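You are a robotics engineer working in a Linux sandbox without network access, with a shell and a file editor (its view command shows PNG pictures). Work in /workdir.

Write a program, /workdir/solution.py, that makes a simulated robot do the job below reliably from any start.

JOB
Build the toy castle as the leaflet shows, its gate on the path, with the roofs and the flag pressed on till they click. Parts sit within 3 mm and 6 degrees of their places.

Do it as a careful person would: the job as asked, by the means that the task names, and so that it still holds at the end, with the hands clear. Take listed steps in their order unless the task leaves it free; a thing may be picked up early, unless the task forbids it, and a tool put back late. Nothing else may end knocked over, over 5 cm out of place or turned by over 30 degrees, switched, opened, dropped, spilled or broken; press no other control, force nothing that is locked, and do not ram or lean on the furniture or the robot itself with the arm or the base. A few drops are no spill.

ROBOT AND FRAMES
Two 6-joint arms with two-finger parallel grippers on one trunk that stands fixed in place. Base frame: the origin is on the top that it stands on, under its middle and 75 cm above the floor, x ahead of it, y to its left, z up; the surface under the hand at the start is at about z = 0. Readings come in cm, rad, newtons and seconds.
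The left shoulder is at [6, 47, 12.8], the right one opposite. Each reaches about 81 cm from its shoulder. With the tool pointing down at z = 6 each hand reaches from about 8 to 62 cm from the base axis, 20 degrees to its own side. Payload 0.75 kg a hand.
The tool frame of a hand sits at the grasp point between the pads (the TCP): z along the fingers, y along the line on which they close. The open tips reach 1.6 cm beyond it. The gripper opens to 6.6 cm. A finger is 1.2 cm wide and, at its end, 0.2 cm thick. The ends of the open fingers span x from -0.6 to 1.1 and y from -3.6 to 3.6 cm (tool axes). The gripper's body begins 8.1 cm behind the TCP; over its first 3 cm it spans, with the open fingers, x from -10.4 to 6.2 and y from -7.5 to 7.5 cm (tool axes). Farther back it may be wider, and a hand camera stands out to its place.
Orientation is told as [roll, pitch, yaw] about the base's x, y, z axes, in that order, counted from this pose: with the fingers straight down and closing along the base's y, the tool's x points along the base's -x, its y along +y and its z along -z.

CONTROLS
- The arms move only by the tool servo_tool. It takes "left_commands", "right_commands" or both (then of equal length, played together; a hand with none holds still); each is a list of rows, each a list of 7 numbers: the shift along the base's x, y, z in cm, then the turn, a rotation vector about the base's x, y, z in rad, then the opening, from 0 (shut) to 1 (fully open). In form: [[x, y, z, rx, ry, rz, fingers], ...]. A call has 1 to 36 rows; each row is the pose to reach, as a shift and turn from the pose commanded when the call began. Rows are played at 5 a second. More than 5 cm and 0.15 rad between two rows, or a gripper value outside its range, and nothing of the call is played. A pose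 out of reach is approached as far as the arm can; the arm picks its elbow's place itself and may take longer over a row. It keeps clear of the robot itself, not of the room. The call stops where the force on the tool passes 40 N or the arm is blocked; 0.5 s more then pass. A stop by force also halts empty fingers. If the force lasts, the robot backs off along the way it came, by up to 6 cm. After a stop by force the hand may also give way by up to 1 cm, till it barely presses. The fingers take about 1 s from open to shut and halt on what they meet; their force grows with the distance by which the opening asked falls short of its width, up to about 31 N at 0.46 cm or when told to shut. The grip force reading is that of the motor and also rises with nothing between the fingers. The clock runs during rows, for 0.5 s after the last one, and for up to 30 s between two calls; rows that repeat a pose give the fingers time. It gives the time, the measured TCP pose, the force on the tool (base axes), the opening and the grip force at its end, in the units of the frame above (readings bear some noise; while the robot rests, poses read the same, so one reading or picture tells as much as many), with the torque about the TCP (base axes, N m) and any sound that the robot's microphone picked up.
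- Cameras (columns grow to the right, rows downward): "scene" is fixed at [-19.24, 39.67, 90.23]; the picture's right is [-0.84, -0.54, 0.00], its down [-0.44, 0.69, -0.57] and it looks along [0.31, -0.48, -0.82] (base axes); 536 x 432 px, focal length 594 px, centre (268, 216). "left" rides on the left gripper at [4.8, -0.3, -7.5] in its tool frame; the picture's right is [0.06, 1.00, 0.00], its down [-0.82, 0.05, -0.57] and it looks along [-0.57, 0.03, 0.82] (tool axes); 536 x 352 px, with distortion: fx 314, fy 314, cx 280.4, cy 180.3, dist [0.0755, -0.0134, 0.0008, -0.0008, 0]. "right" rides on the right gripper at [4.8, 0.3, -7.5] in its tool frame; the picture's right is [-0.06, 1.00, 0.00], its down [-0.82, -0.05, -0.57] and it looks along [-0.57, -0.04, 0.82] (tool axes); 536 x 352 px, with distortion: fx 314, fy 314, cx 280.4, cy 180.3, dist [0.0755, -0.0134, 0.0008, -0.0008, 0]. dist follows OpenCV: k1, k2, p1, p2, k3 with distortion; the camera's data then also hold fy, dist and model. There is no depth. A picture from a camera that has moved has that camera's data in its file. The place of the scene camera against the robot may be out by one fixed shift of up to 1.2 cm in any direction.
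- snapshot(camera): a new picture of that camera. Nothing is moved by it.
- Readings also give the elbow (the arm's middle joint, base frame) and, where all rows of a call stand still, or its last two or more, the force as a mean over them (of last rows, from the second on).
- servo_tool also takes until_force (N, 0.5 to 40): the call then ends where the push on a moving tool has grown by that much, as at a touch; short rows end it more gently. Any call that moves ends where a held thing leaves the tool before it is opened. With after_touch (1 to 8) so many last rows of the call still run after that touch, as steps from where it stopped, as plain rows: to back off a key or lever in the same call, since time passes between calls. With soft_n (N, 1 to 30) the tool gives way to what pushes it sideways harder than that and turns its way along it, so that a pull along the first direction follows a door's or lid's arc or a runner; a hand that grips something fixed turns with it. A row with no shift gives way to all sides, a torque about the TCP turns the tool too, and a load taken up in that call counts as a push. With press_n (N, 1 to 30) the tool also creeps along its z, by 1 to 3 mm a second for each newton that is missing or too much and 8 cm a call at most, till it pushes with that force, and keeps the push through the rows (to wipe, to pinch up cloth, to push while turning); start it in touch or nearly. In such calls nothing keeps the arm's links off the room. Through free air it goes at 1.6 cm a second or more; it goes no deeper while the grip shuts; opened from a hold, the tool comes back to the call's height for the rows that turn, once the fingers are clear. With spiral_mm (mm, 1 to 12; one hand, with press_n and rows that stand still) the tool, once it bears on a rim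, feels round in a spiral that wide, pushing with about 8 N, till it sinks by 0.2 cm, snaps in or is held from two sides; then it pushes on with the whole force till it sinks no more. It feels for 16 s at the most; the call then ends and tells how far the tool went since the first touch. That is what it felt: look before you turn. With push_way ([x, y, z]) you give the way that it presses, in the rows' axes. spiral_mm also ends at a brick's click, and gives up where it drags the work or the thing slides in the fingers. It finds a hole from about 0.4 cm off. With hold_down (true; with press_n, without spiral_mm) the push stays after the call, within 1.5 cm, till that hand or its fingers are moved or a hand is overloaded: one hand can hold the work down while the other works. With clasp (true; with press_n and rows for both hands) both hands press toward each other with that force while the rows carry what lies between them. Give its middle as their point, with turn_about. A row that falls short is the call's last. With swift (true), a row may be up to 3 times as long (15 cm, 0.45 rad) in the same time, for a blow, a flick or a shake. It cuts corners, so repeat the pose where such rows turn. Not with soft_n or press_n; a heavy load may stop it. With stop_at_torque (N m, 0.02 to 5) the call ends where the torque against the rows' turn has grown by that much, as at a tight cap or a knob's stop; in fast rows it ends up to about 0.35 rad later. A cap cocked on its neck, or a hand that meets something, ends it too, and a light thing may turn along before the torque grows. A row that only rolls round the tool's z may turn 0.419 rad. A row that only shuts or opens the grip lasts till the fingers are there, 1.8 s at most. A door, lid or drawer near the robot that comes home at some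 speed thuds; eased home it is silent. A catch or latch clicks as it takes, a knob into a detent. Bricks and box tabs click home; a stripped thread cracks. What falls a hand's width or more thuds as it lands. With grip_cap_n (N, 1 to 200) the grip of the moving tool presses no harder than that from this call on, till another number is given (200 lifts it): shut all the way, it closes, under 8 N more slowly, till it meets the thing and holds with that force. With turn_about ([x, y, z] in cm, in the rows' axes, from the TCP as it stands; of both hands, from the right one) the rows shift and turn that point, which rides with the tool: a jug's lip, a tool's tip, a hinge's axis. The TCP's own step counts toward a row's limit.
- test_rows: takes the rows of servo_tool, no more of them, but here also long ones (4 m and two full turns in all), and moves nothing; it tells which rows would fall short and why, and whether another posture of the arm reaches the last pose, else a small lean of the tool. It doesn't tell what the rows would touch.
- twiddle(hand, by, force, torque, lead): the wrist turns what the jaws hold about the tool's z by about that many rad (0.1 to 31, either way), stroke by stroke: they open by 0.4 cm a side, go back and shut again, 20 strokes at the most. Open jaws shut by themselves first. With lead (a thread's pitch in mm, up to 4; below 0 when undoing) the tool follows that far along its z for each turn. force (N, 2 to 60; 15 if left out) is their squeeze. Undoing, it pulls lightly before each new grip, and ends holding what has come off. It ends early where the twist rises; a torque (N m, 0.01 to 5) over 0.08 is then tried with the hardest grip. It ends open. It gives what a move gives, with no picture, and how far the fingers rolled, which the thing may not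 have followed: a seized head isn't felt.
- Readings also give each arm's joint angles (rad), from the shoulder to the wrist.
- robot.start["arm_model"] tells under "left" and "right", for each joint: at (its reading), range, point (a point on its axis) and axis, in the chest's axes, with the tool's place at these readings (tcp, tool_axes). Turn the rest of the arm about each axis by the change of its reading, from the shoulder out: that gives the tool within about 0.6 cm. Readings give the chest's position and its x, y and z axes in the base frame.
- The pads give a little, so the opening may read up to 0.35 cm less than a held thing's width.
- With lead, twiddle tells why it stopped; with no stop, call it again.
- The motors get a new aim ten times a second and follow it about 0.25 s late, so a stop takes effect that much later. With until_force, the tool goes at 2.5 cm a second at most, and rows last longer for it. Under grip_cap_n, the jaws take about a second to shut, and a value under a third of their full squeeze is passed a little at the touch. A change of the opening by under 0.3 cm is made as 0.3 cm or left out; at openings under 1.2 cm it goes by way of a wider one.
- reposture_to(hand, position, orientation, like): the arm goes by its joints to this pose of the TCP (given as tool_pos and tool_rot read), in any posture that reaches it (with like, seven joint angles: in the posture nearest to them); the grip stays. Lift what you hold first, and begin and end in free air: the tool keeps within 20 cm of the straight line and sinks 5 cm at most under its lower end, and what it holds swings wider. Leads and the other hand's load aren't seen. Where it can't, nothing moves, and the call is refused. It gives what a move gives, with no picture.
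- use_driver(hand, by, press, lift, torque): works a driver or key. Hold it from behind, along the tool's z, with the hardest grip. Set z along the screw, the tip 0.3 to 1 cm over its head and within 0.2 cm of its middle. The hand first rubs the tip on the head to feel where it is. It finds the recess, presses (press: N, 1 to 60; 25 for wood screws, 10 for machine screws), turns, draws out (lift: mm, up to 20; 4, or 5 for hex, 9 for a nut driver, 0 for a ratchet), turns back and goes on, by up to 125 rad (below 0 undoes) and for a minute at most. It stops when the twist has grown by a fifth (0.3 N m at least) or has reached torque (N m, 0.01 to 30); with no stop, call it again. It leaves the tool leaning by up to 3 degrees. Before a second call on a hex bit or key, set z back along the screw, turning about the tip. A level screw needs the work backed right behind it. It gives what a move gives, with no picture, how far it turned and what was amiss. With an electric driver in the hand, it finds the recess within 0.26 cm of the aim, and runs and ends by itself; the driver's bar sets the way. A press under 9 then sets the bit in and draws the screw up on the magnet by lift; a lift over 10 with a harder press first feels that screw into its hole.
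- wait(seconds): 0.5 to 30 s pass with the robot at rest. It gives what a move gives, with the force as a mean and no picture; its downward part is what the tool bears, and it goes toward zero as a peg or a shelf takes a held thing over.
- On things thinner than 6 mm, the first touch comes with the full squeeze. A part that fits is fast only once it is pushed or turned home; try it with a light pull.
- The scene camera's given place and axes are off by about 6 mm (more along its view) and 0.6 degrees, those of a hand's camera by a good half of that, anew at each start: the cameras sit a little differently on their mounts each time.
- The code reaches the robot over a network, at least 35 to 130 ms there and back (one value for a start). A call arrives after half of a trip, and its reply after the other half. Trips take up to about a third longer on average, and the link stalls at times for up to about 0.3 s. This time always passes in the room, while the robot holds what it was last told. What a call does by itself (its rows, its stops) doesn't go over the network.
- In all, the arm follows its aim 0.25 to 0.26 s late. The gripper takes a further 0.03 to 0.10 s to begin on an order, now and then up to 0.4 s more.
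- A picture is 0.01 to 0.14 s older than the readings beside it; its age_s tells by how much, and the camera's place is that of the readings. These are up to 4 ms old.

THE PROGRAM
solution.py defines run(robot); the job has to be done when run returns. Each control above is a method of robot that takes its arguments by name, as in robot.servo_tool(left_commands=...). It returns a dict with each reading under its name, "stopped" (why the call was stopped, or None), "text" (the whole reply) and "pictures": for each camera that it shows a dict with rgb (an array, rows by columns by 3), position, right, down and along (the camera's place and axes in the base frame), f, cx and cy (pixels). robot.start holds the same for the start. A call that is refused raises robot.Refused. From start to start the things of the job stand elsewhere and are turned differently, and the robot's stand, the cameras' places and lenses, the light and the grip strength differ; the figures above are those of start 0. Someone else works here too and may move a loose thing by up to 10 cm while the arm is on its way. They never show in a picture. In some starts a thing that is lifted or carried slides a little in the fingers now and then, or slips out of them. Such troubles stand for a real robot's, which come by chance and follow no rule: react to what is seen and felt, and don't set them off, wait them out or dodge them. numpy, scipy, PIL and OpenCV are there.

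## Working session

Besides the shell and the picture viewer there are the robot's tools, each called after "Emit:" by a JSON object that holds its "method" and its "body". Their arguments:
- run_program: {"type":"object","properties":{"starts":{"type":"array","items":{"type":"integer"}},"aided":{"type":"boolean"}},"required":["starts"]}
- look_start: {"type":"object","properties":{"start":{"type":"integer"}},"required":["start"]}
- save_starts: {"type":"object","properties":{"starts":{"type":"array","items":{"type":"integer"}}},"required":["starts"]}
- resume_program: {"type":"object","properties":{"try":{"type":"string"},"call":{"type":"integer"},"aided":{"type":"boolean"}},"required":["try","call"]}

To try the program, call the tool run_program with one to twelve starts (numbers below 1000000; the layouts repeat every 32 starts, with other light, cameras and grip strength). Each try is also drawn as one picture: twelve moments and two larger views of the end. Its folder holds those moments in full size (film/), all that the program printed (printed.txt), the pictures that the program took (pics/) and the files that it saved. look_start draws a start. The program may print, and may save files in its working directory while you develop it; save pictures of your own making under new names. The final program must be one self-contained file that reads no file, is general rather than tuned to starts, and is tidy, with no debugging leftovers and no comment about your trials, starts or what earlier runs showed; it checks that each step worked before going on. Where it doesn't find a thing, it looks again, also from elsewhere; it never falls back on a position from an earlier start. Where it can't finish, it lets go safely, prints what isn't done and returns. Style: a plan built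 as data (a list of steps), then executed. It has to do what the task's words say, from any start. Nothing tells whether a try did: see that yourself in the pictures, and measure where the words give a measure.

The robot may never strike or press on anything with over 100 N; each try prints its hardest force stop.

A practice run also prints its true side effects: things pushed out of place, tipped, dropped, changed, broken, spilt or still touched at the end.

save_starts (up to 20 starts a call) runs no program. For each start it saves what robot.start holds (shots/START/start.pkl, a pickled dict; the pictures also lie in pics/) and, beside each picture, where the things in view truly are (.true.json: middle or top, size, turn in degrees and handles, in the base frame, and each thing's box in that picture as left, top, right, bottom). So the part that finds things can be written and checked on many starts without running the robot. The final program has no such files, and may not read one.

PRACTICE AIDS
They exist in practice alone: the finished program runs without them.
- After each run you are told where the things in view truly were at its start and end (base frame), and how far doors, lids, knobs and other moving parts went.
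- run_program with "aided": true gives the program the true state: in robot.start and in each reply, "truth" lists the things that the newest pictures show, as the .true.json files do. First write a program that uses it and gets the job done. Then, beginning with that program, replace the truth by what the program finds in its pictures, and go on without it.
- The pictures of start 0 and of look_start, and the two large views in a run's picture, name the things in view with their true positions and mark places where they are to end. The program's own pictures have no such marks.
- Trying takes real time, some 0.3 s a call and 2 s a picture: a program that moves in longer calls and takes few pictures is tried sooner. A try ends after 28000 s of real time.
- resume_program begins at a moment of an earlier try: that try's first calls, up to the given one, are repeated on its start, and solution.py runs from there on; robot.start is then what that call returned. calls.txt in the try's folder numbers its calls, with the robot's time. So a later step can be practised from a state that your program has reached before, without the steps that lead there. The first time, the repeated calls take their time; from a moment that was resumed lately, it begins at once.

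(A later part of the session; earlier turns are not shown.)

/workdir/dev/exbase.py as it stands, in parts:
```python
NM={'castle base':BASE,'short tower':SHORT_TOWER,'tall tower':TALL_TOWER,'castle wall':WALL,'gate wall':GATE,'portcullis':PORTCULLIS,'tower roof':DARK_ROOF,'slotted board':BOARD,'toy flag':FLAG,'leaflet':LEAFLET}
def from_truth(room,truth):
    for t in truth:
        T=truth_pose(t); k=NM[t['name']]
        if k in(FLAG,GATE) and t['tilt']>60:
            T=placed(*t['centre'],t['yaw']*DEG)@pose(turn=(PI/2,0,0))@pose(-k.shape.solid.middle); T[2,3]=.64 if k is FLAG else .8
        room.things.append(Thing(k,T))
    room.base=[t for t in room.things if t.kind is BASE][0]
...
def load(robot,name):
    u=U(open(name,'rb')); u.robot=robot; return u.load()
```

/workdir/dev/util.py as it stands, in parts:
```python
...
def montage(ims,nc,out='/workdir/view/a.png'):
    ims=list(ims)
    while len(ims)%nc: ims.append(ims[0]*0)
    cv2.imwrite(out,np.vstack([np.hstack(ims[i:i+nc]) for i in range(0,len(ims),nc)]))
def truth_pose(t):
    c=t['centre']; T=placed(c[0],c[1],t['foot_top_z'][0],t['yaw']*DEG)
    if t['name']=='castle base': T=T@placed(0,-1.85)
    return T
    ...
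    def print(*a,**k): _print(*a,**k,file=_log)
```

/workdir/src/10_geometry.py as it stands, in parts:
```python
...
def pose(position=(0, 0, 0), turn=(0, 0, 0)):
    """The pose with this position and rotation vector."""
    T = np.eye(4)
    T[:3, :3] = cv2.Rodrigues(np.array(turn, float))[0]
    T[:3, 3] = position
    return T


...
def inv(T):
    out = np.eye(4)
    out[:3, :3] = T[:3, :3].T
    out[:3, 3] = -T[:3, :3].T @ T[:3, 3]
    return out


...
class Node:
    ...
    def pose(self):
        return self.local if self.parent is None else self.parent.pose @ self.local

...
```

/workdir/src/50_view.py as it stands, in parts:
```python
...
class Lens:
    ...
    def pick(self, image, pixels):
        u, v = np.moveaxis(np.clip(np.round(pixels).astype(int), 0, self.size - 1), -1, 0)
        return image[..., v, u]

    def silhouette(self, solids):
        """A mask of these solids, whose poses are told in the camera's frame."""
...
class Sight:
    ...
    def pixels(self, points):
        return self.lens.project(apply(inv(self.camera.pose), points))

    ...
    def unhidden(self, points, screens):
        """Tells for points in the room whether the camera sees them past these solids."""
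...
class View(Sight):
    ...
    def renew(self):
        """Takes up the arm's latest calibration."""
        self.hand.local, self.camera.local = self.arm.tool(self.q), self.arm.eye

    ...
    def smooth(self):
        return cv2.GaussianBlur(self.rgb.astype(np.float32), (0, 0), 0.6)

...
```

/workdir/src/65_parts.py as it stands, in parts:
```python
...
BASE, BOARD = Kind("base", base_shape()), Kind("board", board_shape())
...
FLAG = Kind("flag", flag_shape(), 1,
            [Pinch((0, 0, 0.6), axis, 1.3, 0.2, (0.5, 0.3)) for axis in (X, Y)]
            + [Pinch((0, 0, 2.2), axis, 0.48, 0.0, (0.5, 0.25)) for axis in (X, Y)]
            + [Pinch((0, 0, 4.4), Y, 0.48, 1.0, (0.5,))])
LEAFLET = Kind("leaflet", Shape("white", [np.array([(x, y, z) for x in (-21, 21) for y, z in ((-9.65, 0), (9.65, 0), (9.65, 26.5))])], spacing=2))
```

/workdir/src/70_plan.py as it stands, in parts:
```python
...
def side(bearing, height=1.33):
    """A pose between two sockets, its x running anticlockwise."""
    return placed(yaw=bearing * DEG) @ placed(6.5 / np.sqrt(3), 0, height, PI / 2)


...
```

```bash
cd /workdir; for f in mk.sh lib.py util.py exbase.py ex11.py ex12.py t17.py grid.py plot.py; do echo "### $f"; cat dev/$f; done
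```

```text
### mk.sh
#!/bin/bash
cd /workdir; cat src/*.py dev/util.py dev/exbase.py "$@" > solution.py; python3 -m py_compile solution.py
### lib.py
# dev loader: all of src + helpers
import glob,pickle,sys,time,json,os,copy
for f in sorted(glob.glob('/workdir/src/*.py')): exec(compile(open(f).read(),f,'exec'))
exec(compile(open('/workdir/dev/util.py').read(),'util.py','exec'))
exec(open('/workdir/dev/plot.py').read())
### util.py
import pickle,time,sys,os,copy
np.set_printoptions(precision=3,suppress=True,linewidth=200)
def draw(view,things,S=3,crop=None,size=400,allthings=None,pad=8,gamma=1):
    im=cv2.resize(view.rgb,None,fx=S,fy=S,interpolation=cv2.INTER_CUBIC)[:,:,::-1].copy(); U=[]
    if gamma!=1: im=((im/255.)**gamma*255).astype(np.uint8)
    for th in things:
        w=view.visible(th.shape,th.pose,solids_of(allthings or things,th))
        if len(w)<1: continue
        p,uv,n=view.edges(th.shape,th.pose,w); d,st=view.nearest_edge(uv,n,.7)
        if crop is not None and th in crop: U.append(uv)
        for u,dd,o in zip(uv,d,st):
            cv2.circle(im,tuple(np.round(((u+.5)*S-.5)*8).astype(int)),9,(255,255,0) if o>0 and abs(dd)<1 else (255,0,255),-1,cv2.LINE_AA,3)
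    if U:
        U=np.vstack(U); c=(U.min(0)+U.max(0))/2*S; r=(np.ptp(U,axis=0).max()/2+pad)*S
        im=cv2.warpAffine(im,np.array([[size/2/r,0,size/2-c[0]*size/2/r],[0,size/2/r,size/2-c[1]*size/2/r]]),(size,size),flags=cv2.INTER_AREA)
    elif crop is not None: im=np.zeros((size,size,3),np.uint8)
    else: im=cv2.resize(im,None,fx=size/im.shape[1],fy=size/im.shape[1],interpolation=cv2.INTER_AREA)
    return im[::-1,::-1].copy()
def montage(ims,nc,out='/workdir/view/a.png'):
    ims=list(ims)
    while len(ims)%nc: ims.append(ims[0]*0)
    cv2.imwrite(out,np.vstack([np.hstack(ims[i:i+nc]) for i in range(0,len(ims),nc)]))
def truth_pose(t):
    c=t['centre']; T=placed(c[0],c[1],t['foot_top_z'][0],t['yaw']*DEG)
    if t['name']=='castle base': T=T@placed(0,-1.85)
    return T
def six(T): return np.r_[T[:3,3],rotvec(T)/DEG].round(2)

if 'run_path' in __name__:
    _log=open('log.txt','w',buffering=1); _print=print
    def print(*a,**k): _print(*a,**k,file=_log)
### exbase.py
NM={'castle base':BASE,'short tower':SHORT_TOWER,'tall tower':TALL_TOWER,'castle wall':WALL,'gate wall':GATE,'portcullis':PORTCULLIS,'tower roof':DARK_ROOF,'slotted board':BOARD,'toy flag':FLAG,'leaflet':LEAFLET}
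def from_truth(room,truth):
    for t in truth:
        T=truth_pose(t); k=NM[t['name']]
        if k in(FLAG,GATE) and t['tilt']>60:
            T=placed(*t['centre'],t['yaw']*DEG)@pose(turn=(PI/2,0,0))@pose(-k.shape.solid.middle); T[2,3]=.64 if k is FLAG else .8
        room.things.append(Thing(k,T))
    room.base=[t for t in room.things if t.kind is BASE][0]
def truth_of(st):
    import glob,json; out=[]
    for f in glob.glob(f'/workdir/shots/{st}/pics/*.true.json'):
        for t in json.load(open(f))['things']:
            if not any(t['name']==u['name'] and t['centre']==u['centre'] for u in out): out.append(t)
    return out
def _mod():
    import types; m=types.ModuleType('<run_path>'); m.__dict__.update(globals()); sys.modules['<run_path>']=m
KEYS={'stopped','text','time','chest position','chest axes','pictures','truth'}|{s+k for s in('left','right') for k in('_tool_pos','_tool_rot','_wrist_force','_moment','_width','_grasp_force','_joint angles','_elbow')}
def extra(r): return {k:v for k,v in r.items() if k not in KEYS and 'mean force' not in k and 'allow' not in k and v is not None} or ''
def TRACE(a,T,point,behind):
    off=apply(a.hand.pose,point)-apply(T,point); print(f'      {off[0]*10:5.1f} {off[1]*10:5.1f} z{off[2]*10:6.1f} b{behind*10:4.1f} F',a.force.round(0),(rotvec(a.hand.pose[:3,:3]@T[:3,:3].T)*1000).round(0),extra(a.reply))
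IMS=[]
def SHOW(tag,views,things,room,*more):
    print(f'   [{len(IMS)}] t{views[0].arm.reply["time"]:.0f}',tag,*more)
    for v in views:
        im=draw(v,things,3,things[:1],400,room.things,40 if tag=='watch' else 15); cv2.putText(im,f'{len(IMS)} {tag} {v.arm.side}',(3,14),0,.5,(0,255,255),1)
        cv2.imwrite(f'im{len(IMS):03d}.jpg',im); IMS.append(0)
def do_calibrate(room,n=6):
    base=room.base; S=[]
    for a in room.arms: a.follow([a.q+[0,-.2,0,0,.1,0]])
    for a in room.arms:
        room.park(room.other(a))
        for k,q in enumerate(room.telling_postures(a,base.pose[:3,3],22,30,n)):
            room.travel(a,q); v=room.look(a); T=base.local; base.local=T.copy()
            s=seek([v],base,[T@placed(yaw=t) for t in (np.arange(-2,3)*.04 if k<3 else (0,))],lattice(5 if k<3 else 1.5,.25),room.things)
            m,w=fit([(v,base)],{base:trust(2,.1)},room.things,blurs=(6,4,3,2,1.4,1,.7))
            S.append(Sighting(a,v.q,inv(v.camera.pose)@base.pose,w)); base.local=T
            if m[0].share<.5: S.pop(); print('bad',m); continue
            chi=calibrate(room.arms,base,S)
    print(chi)
KN={k.name:k for k in list(NM.values())+[RED_ROOF]}
class P(pickle.Pickler):
    def persistent_id(self,o):
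        if isinstance(o,Kind): return ('k',o.name)
        if isinstance(o,Shape): return ('s',[k.name for k in KN.values() if k.shape is o][0])
        if o is self.robot: return ('r',0)
class U(pickle.Unpickler):
    def persistent_load(self,p): return KN[p[1]] if p[0]=='k' else KN[p[1]].shape if p[0]=='s' else self.robot
    def find_class(self,m,n): return globals()[n] if m in('<run_path>','__main__') else super().find_class(m,n)
def save(b,name,robot=None):
    _mod(); p=P(open(name,'wb')); p.robot=robot or b.room.robot; p.dump(b)
View.__getstate__=lambda s:{k:v for k,v in s.__dict__.items() if k in('arm','hand','valid','screens','lens','camera','q','rgb','truth','tag','time')}
def load(robot,name):
    u=U(open(name,'rb')); u.robot=robot; return u.load()
### ex11.py
def run(robot):
    import traceback
    room=Room(robot); from_truth(room,robot.start['truth']); do_calibrate(room); b=Builder(room)
    go(b,0)
def go(b,first,last=10):
    import traceback; room=b.room; robot=room.robot
    for n,step in list(enumerate(PLAN))[first:last]:
        print('=====',step.name); save(b,f's{n}.pkl')
        part=[t for t in room.things if t.kind is (DARK_ROOF if step.kind is RED_ROOF else step.kind) and t not in b.built.values()][0]
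        for tr in range(2):
            try: b.build(step,part); break
            except Exception:
                print(traceback.format_exc()[-300:])
                if any(a.held for a in room.arms) or tr: return
                a=min(room.arms,key=lambda a:a.hand.pose[2,3]); a.jaws(WIDEST); a.slide(shifted(a.hand.pose,12*Z))
                tt=robot.snapshot(camera='scene')['truth']+robot.snapshot(camera=a.side)['truth']
                c=[truth_pose(t) for t in tt if NM[t['name']] is part.kind and all(np.linalg.norm(u.pose[:2,3]-t['centre'][:2])>3 for u in room.things if u is not part and u.kind is part.kind)]
                if not c: return
                part.put(min(c,key=lambda T:gap(T,part.pose)[0]))
### ex12.py
LAST=[0]
def run(robot):
    snap=robot.snapshot
    def sn(**k): LAST[0]=snap(**k); return LAST[0]
    robot.snapshot=sn
    room=Room(robot); from_truth(room,robot.start['truth']); leaf=[t for t in room.things if t.kind is LEAFLET]; base=room.base
    room.things=[base]; V=[]; S=[]
    slab=lambda h:[(Solid([box(-80,120,-120,120,-5,h)]),np.eye(4))]
    pts=np.array([(x,y,0) for x in np.arange(-4,60,4.) for y in np.arange(-56,57,4.)])
    sh=np.array([a.chain.root[:2,3] for a in room.arms]); d=np.linalg.norm(pts[:,None,:2]-sh,axis=2).min(1); pts=pts[(d>13)&(d<58)&(np.linalg.norm(pts,axis=1)>7)]
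    def look(a,q,tag):
        room.travel(a,q); v=room.look(a); v.truth=LAST[0]['truth']; v.tag=tag; V.append(v); return v
    for a in room.arms: a.follow([a.q+[0,-.3,0,0,0,0]])
    room.unseen=slab(27)
    for a in room.arms: room.park(a)
    look(*room.widest_gaze(pts,1/(1+(np.linalg.norm(pts-pts.mean(0),axis=1)/12)**4),42,55),'first')
    for near,far,n in((40,50,3),(24,32,5)):
        for a in room.arms:
            room.park(room.other(a))
            for k,q in enumerate(room.telling_postures(a,base.pose[:3,3],near,far,n)):
                v=look(a,q,f'cal{near}'); T=base.local; base.local=T.copy(); wide=near>30
                s=seek([v],base,[T@placed(yaw=t) for t in (np.arange(-3,4)*.04 if wide else (0,))],lattice(7 if wide else 1.5,.3),room.things)
                m,w=fit([(v,base)],{base:trust(2,.1)},room.things,blurs=(6,4,3,2,1.4,1,.7))
                S.append(Sighting(a,v.q,inv(v.camera.pose)@base.pose,w)); print(a.side,k,m,six(inv(T)@base.local)); base.local=T
                if m[0].share<.5: S.pop(); continue
                chi=calibrate(room.arms,base,S)
        room.unseen=slab(11); room.things=[base]+leaf
    print(chi)
    for v in V: v.renew()
    scr=[(t.shape.bulk,t.pose) for t in room.things]; wish=np.ones(len(pts))
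    for v in V: wish*=1-.8*v.coverage(pts,scr,58)
    for k in range(4):
        a,q=room.widest_gaze(pts,wish,40,50); room.park(room.other(a)); v=look(a,q,'sweep'); wish*=1-.8*v.coverage(pts,scr,58); print(a.side,wish.sum().round(1),(wish>.5).sum(),len(pts))
    TR=list(robot.start['truth'])
    for v in V:
        for t in v.truth:
            if not any(t['name']==u['name'] and t['centre']==u['centre'] for u in TR): TR.append(t)
    for t in sorted(TR,key=lambda t:t['centre'][1]):
        if t['name'] in('leaflet','castle base'): continue
        g=room.widest_gaze(np.array([[*t['centre'][:2],0]]),np.ones(1),24,30)
        if g: look(*g,t['name'])
    save((room,V,S,TR),'survey.pkl',robot)
### t17.py
exec(open('/workdir/dev/lib.py').read()); exec(open('/workdir/dev/exbase.py').read())
class R: pass
for st in map(int,sys.argv[1:]):
    r=R(); r.start=pickle.load(open(f'shots/{st}/start.pkl','rb')); room=Room(r)
    try: from_truth(room,truth_of(st))
    except IndexError: print(st,'no base'); continue
    line=f'{st:2d} {room.base.pose[:2,3].round(0)} '; src=list(room.things); t0=time.time()
    for step in PLAN:
        G=room.base.pose@step.place; c=[t for t in src if t.kind is (DARK_ROOF if step.kind is RED_ROOF else step.kind)]
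        if c:
            th=c[0]; src.remove(th); ch=Choice(room,th,step,G); cost,a,k,tool=ch.pick()
            s='----' if a is None else a.side[0].upper()+('' if cost>=ch.direct[a][k] else '>')+('~' if gap(tool,ch.grips.tools[k])[1]>.01 else '')+f'{cost:.1f}'
            room.things.remove(th)
        else: s='?'
        line+=f'{s:8s}'; room.things.append(Thing(step.kind,G))
    print(line,round(time.time()-t0),flush=True)
### grid.py
import sys,cv2,numpy as np
out=sys.argv[1]; nc=int(sys.argv[2]); sc=float(sys.argv[3]); fs=sys.argv[4:]
ims=[]
for f in fs:
    im=cv2.imread(f)
    if im.shape[0]==352: im=im[::-1,::-1].copy()
    im=cv2.resize(im,None,fx=sc,fy=sc,interpolation=cv2.INTER_CUBIC if sc>1 else cv2.INTER_AREA)
    if not f.endswith('jpg'): cv2.putText(im,f.split('/')[-1][:-4],(3,14),0,0.5,(0,255,255),1)
    ims.append(im)
h=max(i.shape[0] for i in ims); w=max(i.shape[1] for i in ims)
ims=[cv2.copyMakeBorder(i,0,h-i.shape[0],0,w-i.shape[1],0) for i in ims]
while len(ims)%nc: ims.append(ims[0]*0)
cv2.imwrite(out,np.vstack([np.hstack(ims[i:i+nc]) for i in range(0,len(ims),nc)]))
### plot.py
import numpy as np,cv2
def plot(series,size=(400,300),title=''):
    im=np.full((size[1],size[0],3),255,np.uint8); P=np.vstack([np.column_stack(s[:2]) for s in series]); lo,hi=P.min(0),P.max(0); sp=np.maximum(hi-lo,1e-9)
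    f=lambda p:np.round(((p-lo)/sp*[1,-1]+[0,1])*(np.array(size)-50)+[35,25]).astype(np.int32)
    for s,c in zip(series,[(200,0,0),(0,0,220),(0,150,0),(0,0,0),(200,0,200),(0,150,200)]*5):
        Q=f(np.column_stack(s[:2])); cv2.polylines(im,[Q],False,c,1,cv2.LINE_AA)
        for q in Q: cv2.circle(im,tuple(map(int,q)),2,c,-1)
    for t,p in((title,(40,14)),(f'{hi[1]:.1f}',(0,28)),(f'{lo[1]:.1f}',(0,size[1]-25)),(f'{lo[0]:.1f}',(30,size[1]-6)),(f'{hi[0]:.1f}',(size[0]-45,size[1]-6))): cv2.putText(im,t,p,0,.4,(0,0,0),1,cv2.LINE_AA)
    return im
```

```bash
cd /workdir; cat > dev/sv.py <<'E'
exec(open('/workdir/dev/lib.py').read()); exec(open('/workdir/dev/exbase.py').read())
SV={int(f.split('start')[1].split('/')[0]):f for f in glob.glob('/workdir/runs/01[89]_start*/survey.pkl')}
def sv(n):
    room,V,S,TR=load(None,SV[n])
    for v in V: v.renew()
    return room,V,S,TR
def lab(im,t):
    im=np.ascontiguousarray(im); cv2.putText(im,str(t),(3,14),0,.5,(0,255,255),1); return im
def raw(v,w=400): return cv2.resize(v.rgb[::-1,::-1,::-1],(w,w*352//536),interpolation=cv2.INTER_AREA)
E
cat > dev/t22.py <<'E'
exec(open('/workdir/dev/sv.py').read())
print(sorted(SV))
ims=[]
for n in sorted(SV):
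    room,V,S,TR=sv(n)
    ims+=[lab(raw(v),f'{n} {v.tag} {v.arm.side[0]}') for v in V if v.tag in('first',)]+[lab(raw(v),f'{n} {v.tag} {v.arm.side[0]}') for v in V if v.tag=='sweep'][:1]
montage(ims,4)
E
python3 dev/t22.py
```

```text
[0, 32, 33, 35, 41, 46, 47, 51, 56, 60]
```

View /workdir/view/a.png

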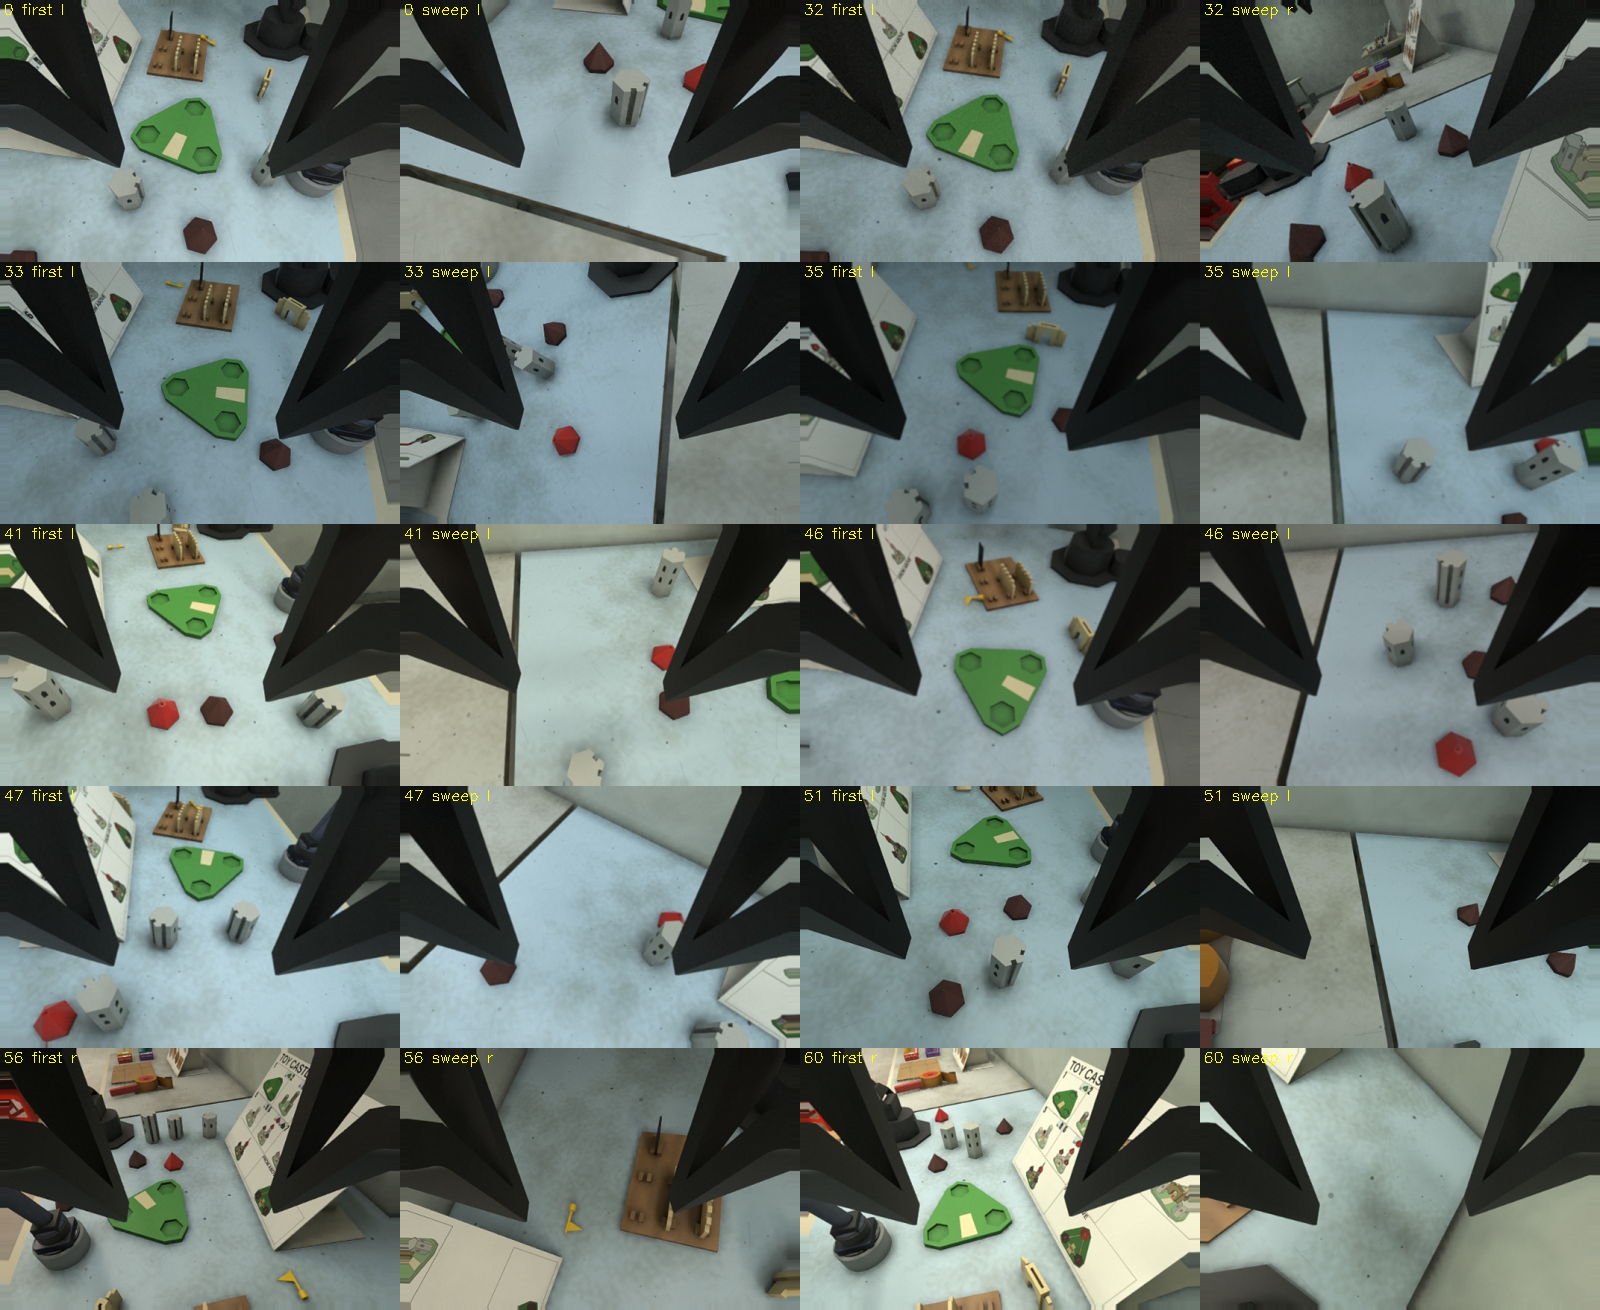

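```bash
cd /workdir; cat > dev/t23.py <<'E'
exec(open('/workdir/dev/sv.py').read())
out={}
for n in sorted(SV):
    room,V,S,TR=sv(n); base=room.base; room.things=[]; from_truth(room,TR); room.things=[t for t in room.things if t.kind is not BASE]+[base]; room.base=base
    # table colour per view
    g=np.array([(x,y,0) for x in np.arange(0,56,1.) for y in np.arange(-50,50,1.)])
    scr=[(t.shape.bulk,t.pose) for t in room.things]
    for v in V:
        ok=v.unhidden(g,scr); v.table=np.median(v.lens.pick(v.smooth,v.pixels(g[ok])),0) if ok.sum()>50 else None
    for a in room.arms:
        T=np.array([v.table for v in V if v.arm is a and v.table is not None]); c=np.log(T/T[:,1:2]); print(n,a.side[0],np.median(T,0).round(0),'G',T[:,1].min().round(),T[:,1].max().round(),'sd chroma',c.std(0).round(3))
E
python3 dev/t23.py
```

```text
Traceback (most recent call last):
  File "/workdir/dev/t23.py", line 9, in <module>
    ok=v.unhidden(g,scr); v.table=np.median(v.lens.pick(v.smooth,v.pixels(g[ok])),0) if ok.sum()>50 else None
                                            ~~~~~~~~~~~^^^^^^^^^^^^^^^^^^^^^^^^^^
  File "/workdir/src/50_view.py", line 39, in pick
    return image[..., v, u]
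           ~~~~~^^^^^^^^^^^
IndexError: index 143 is out of bounds for axis 2 with size 3
```

```bash
cd /workdir; sed -i 's/return image\[\.\.\., v, u\]/return image[v, u]/' src/50_view.py; python3 dev/t23.py
```

```text
0 l [139. 159. 162.] G 148.0 173.0 sd chroma [0.004 0.    0.004]
0 r [145. 162. 163.] G 144.0 184.0 sd chroma [0.006 0.    0.005]Traceback (most recent call last):
  File "/workdir/dev/t23.py", line 4, in <module>
    room,V,S,TR=sv(n); base=room.base; room.things=[]; from_truth(room,TR); room.things=[t for t in room.things if t.kind is not BASE]+[base]; room.base=base
                                                       ~~~~~~~~~~^^^^^^^^^
  File "<string>", line 4, in from_truth
KeyError: 'red tape gun'
```

```bash
cd /workdir; python3 - <<'E'
s=open('dev/exbase.py').read()
s=s.replace("    for t in truth:\n        T=truth_pose(t)","    for t in truth:\n        if t['name'] not in NM: continue\n        T=truth_pose(t)")
open('dev/exbase.py','w').write(s)
E
python3 dev/t23.py
```

```text
0 l [139. 159. 162.] G 148.0 173.0 sd chroma [0.004 0.    0.004]
0 r [145. 162. 163.] G 144.0 184.0 sd chroma [0.006 0.    0.005]
32 l [127. 147. 151.] G 132.0 155.0 sd chroma [0.006 0.    0.004]
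32 r [122. 145. 153.] G 117.0 165.0 sd chroma [0.009 0.    0.005]
33 l [123. 148. 158.] G 133.0 163.0 sd chroma [0.009 0.    0.004]
33 r [116. 136. 140.] G 115.0 156.0 sd chroma [0.007 0.    0.005]
35 l [118. 142. 150.] G 121.0 157.0 sd chroma [0.01  0.    0.003]
35 r [128. 149. 153.] G 131.0 162.0 sd chroma [0.009 0.    0.004]
41 l [171. 190. 182.] G 164.0 205.0 sd chroma [0.005 0.    0.004]
41 r [140. 160. 158.] G 140.0 179.0 sd chroma [0.006 0.    0.007]
46 l [142. 158. 160.] G 145.0 172.0 sd chroma [0.005 0.    0.004]
46 r [109. 131. 140.] G 99.0 151.0 sd chroma [0.012 0.    0.005]
47 l [149. 177. 183.] G 144.0 195.0 sd chroma [0.009 0.    0.002]
47 r [121. 141. 146.] G 109.0 171.0 sd chroma [0.008 0.    0.008]
51 l [131. 154. 155.] G 135.0 178.0 sd chroma [0.008 0.    0.007]
51 r [121. 139. 138.] G 116.0 155.0 sd chroma [0.009 0.    0.006]
56 l [120. 141. 142.] G 122.0 161.0 sd chroma [0.009 0.    0.003]
56 r [124. 137. 132.] G 111.0 160.0 sd chroma [0.008 0.    0.007]
60 l [171. 188. 182.] G 173.0 206.0 sd chroma [0.005 0.    0.005]
60 r [193. 212. 203.] G 176.0 237.0 sd chroma [0.007 0.    0.005]
```

```bash
cd /workdir; cat >> dev/sv.py <<'E'
def aided(n):
    room,V,S,TR=sv(n); base=room.base; room.things=[]; from_truth(room,TR); room.things=[t for t in room.things if t.kind is not BASE]+[base]; room.base=base
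    return room,V,S,TR
E
cat > dev/t24.py <<'E'
exec(open('/workdir/dev/sv.py').read())
D={}
g=np.array([(x,y,0) for x in np.arange(0,56,1.) for y in np.arange(-50,50,1.)])
for n in sorted(SV):
    room,V,S,TR=aided(n); scr=[(t.shape.bulk,t.pose) for t in room.things]
    for v in V:
        ok=v.unhidden(g,scr)
        if ok.sum()<50: continue
        P=v.lens.pick(v.smooth,v.pixels(g[ok])); tab=np.median(P,0); D.setdefault('table',[]).append((P[::10]+1)/tab)
        for t in room.things:
            if t.kind in(LEAFLET,FLAG) or np.linalg.norm(t.pose[:3,3]-v.camera.pose[:3,3])>40: continue
            m=v.lens.silhouette([(t.shape.solid,inv(v.camera.pose)@t.pose)])
            o=v.lens.silhouette([(u.shape.solid,inv(v.camera.pose)@u.pose) for u in room.things if u is not t and u.kind not in (BASE,BOARD)]+[(s,inv(v.camera.pose)@T) for s,T in v.screens])
            m=cv2.erode(m&~o&v.valid,np.ones((9,9),np.uint8))>0
            if m.sum()>30:
                P=(v.smooth[m]+1)/tab; D.setdefault(t.kind.name,[]).append(P[np.random.choice(len(P),100)])
    print(n,end=' ',flush=True)
D={k:np.vstack(v) for k,v in D.items()}; pickle.dump(D,open('dev/col.pkl','wb'))
A=np.full((700,800,3),255,np.uint8); B=A.copy()
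for k,P in D.items():
    a,b,L=np.log(P[:,0]/P[:,1]),np.log(P[:,2]/P[:,1]),np.log(P.mean(1))
    print(k,len(P),'a',np.percentile(a,[5,25,50,75,95]).round(2),'b',np.percentile(b,[5,25,50,75,95]).round(2),'L',np.percentile(L,[5,25,50,75,95]).round(2))
    for i in np.random.choice(len(P),3000):
        c=tuple(map(int,np.clip(P[i]*[125,150,160],0,255)[::-1]))
        cv2.circle(A,(int(250+a[i]*280),int(100-b[i]*400)),1,c,-1); cv2.circle(B,(int(250+a[i]*280),int(150-L[i]*200)),1,c,-1)
montage([A,B],2)
E
python3 dev/t24.py
```

```text
0 32 33 35 41 46 47 51 56 60 table 32978 a [-0.02 -0.01  0.    0.01  0.03] b [-0.03 -0.01  0.    0.01  0.02] L [-0.28 -0.07  0.01  0.06  0.13]
short tower 7600 a [0.   0.03 0.06 0.1  0.11] b [-0.12 -0.1  -0.09 -0.08 -0.04] L [-1.3  -0.72 -0.51 -0.13  0.01]
base 12100 a [-0.46 -0.41 -0.38 -0.35  0.17] b [-0.76 -0.69 -0.65 -0.6  -0.29] L [-1.03 -0.7  -0.59 -0.51  0.03]
tall tower 3200 a [0.   0.03 0.06 0.09 0.11] b [-0.12 -0.1  -0.09 -0.08 -0.03] L [-1.14 -0.65 -0.48 -0.2   0.04]
dark roof 12000 a [0.21 0.49 0.53 1.14 1.31] b [-0.2  -0.15 -0.13 -0.1  -0.02] L [-1.51 -1.31 -1.11 -0.87 -0.58]
board 6800 a [0.28 0.32 0.34 0.36 0.4 ] b [-0.45 -0.38 -0.33 -0.3  -0.24] L [-1.08 -0.69 -0.53 -0.39 -0.23]
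wall 9600 a [0.19 0.23 0.28 0.32 0.38] b [-0.62 -0.49 -0.41 -0.34 -0.27] L [-1.49 -0.98 -0.73 -0.4   0.05]
portcullis 3500 a [-0.03  0.05  0.11  0.3   0.36] b [-0.4  -0.28 -0.08 -0.02  0.03] L [-2.67 -1.95 -1.62 -0.99 -0.45]
gate 4500 a [-0.02  0.14  0.17  0.2   0.23] b [-0.45 -0.36 -0.33 -0.3   0.  ] L [-1.23 -0.69 -0.42 -0.21  0.07]
```

View /workdir/view/a.png

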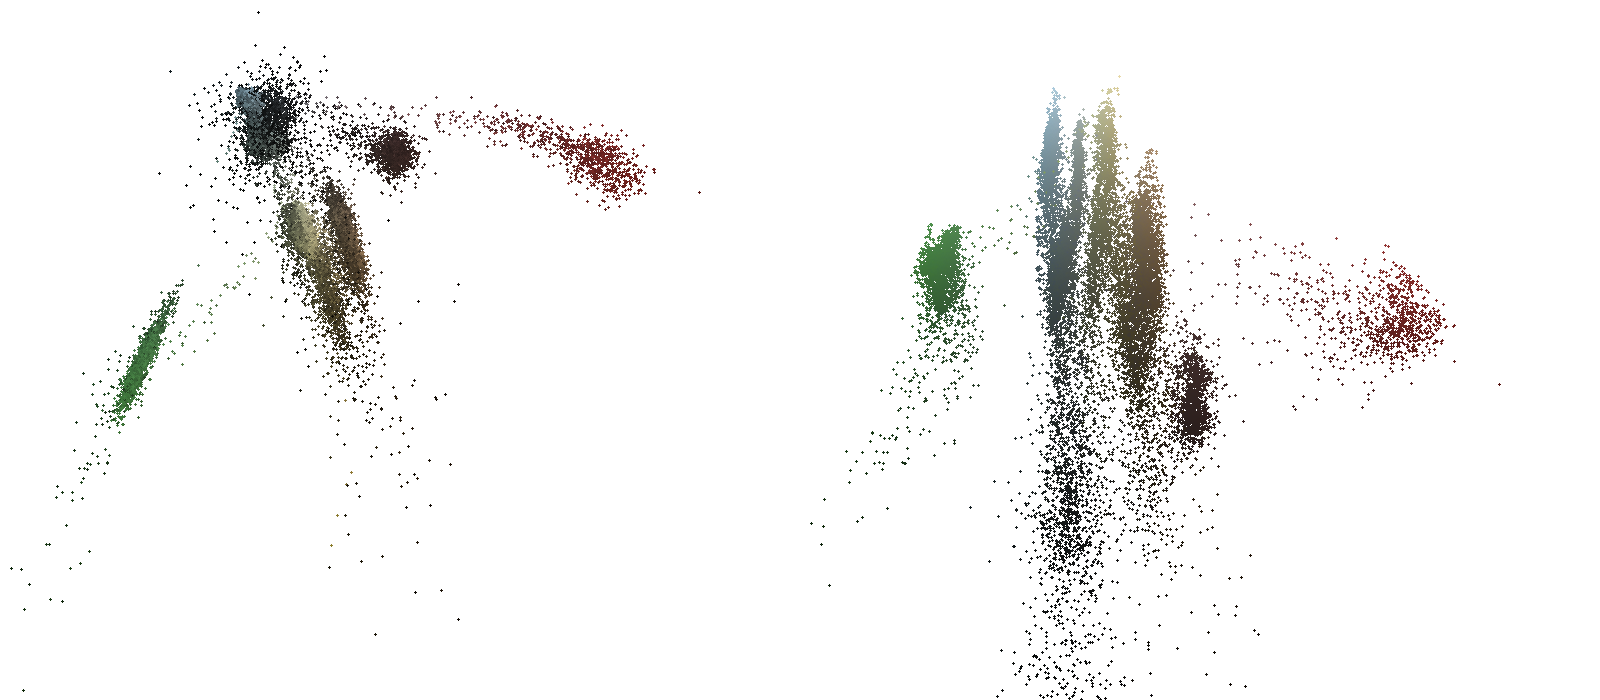

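```bash
cd /workdir; cat > src/45_colour.py <<'E'


# ---------------------------------------------------------------- colours
# A colour is told against the table's, as log(red / green) and log(blue / green). It runs from
# one tint to another with some spread, and between two logs of brightness.

COLOURS = {
    "table": ((0.0, 0.01), (0.01, -0.015), 0.017, (-0.9, 0.5)),
    "grey": ((0.02, -0.085), (0.10, -0.10), 0.022, (-1.3, 0.3)),
    "green": ((-0.27, -0.48), (-0.46, -0.8), 0.07, (-1.8, 0.1)),
    "tan": ((0.14, -0.28), (0.29, -0.58), 0.035, (-1.5, 0.4)),
    "brown": ((0.31, -0.26), (0.38, -0.42), 0.03, (-1.5, 0.0)),
    "dark": ((0.44, -0.11), (0.57, -0.15), 0.05, (-2.0, -0.7)),
    "red": ((0.75, -0.09), (1.35, -0.22), 0.09, (-1.7, 0.1)),
    "yellow": ((0.27, -0.8), (0.45, -1.7), 0.09, (-1.2, 0.3)),
    "black": ((0.02, -0.02), (0.14, -0.1), 0.05, (-5.0, -1.5)),
}


def colour_labels(rgb, white):
    """For each pixel, the number of its colour; one more than the last where it has none of them."""
    soft = cv2.GaussianBlur(rgb.astype(np.float32), (0, 0), 0.9) + 1
    red, green, blue = cv2.split(np.log(soft / np.float32(white)))
    a, b, light, noise = red - green, blue - green, (red + green + blue) / 3, (1.2 / soft[..., 1]) ** 2
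    costs = []
    for (a0, b0), (a1, b1), spread, (dim, bright) in COLOURS.values():
        along = np.clip(((a - a0) * (a1 - a0) + (b - b0) * (b1 - b0)) / ((a1 - a0) ** 2 + (b1 - b0) ** 2), 0, 1)
        off = ((a - a0 - along * (a1 - a0)) ** 2 + (b - b0 - along * (b1 - b0)) ** 2) / (spread ** 2 + noise)
        costs.append(off + ((light - np.clip(light, dim, bright)) / 0.12) ** 2)
    return np.argmin(costs + [np.full_like(a, 12)], axis=0).astype(np.uint8)
E
cat >> dev/sv.py <<'E'
PAL=np.array([(230,200,170),(120,120,120),(0,200,0),(150,220,240),(30,80,160),(60,0,110),(0,0,255),(0,255,255),(0,0,0),(255,0,255)],np.uint8)
def tablecol(room,V):
    g=np.array([(x,y,0) for x in np.arange(0,56,1.) for y in np.arange(-50,50,1.)])
    for a in room.arms:
        v=[v for v in V if v.arm is a][0]; ok=v.unhidden(g,[]); a.white=np.median(v.lens.pick(v.smooth,v.pixels(g[ok])),0)+1
E
cat > dev/t25.py <<'E'
exec(open('/workdir/dev/sv.py').read())
ims=[]
for n,tags in ((32,('first','toy flag')),(35,('first','portcullis')),(60,('first','gate wall')),(41,('cal24','short tower')),(56,('toy flag','tall tower'))):
    room,V,S,TR=sv(n); tablecol(room,V)
    for t in tags:
        v=[v for v in V if v.tag==t][0]; t0=time.time(); L=colour_labels(v.rgb,v.arm.white); dt=time.time()-t0
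        ims+=[lab(raw(v),f'{n} {t}'),cv2.resize(PAL[L][::-1,::-1],(400,262),interpolation=cv2.INTER_AREA)]
montage(ims,4); print(dt)
E
python3 dev/t25.py
```

```text
0.009479761123657227
```

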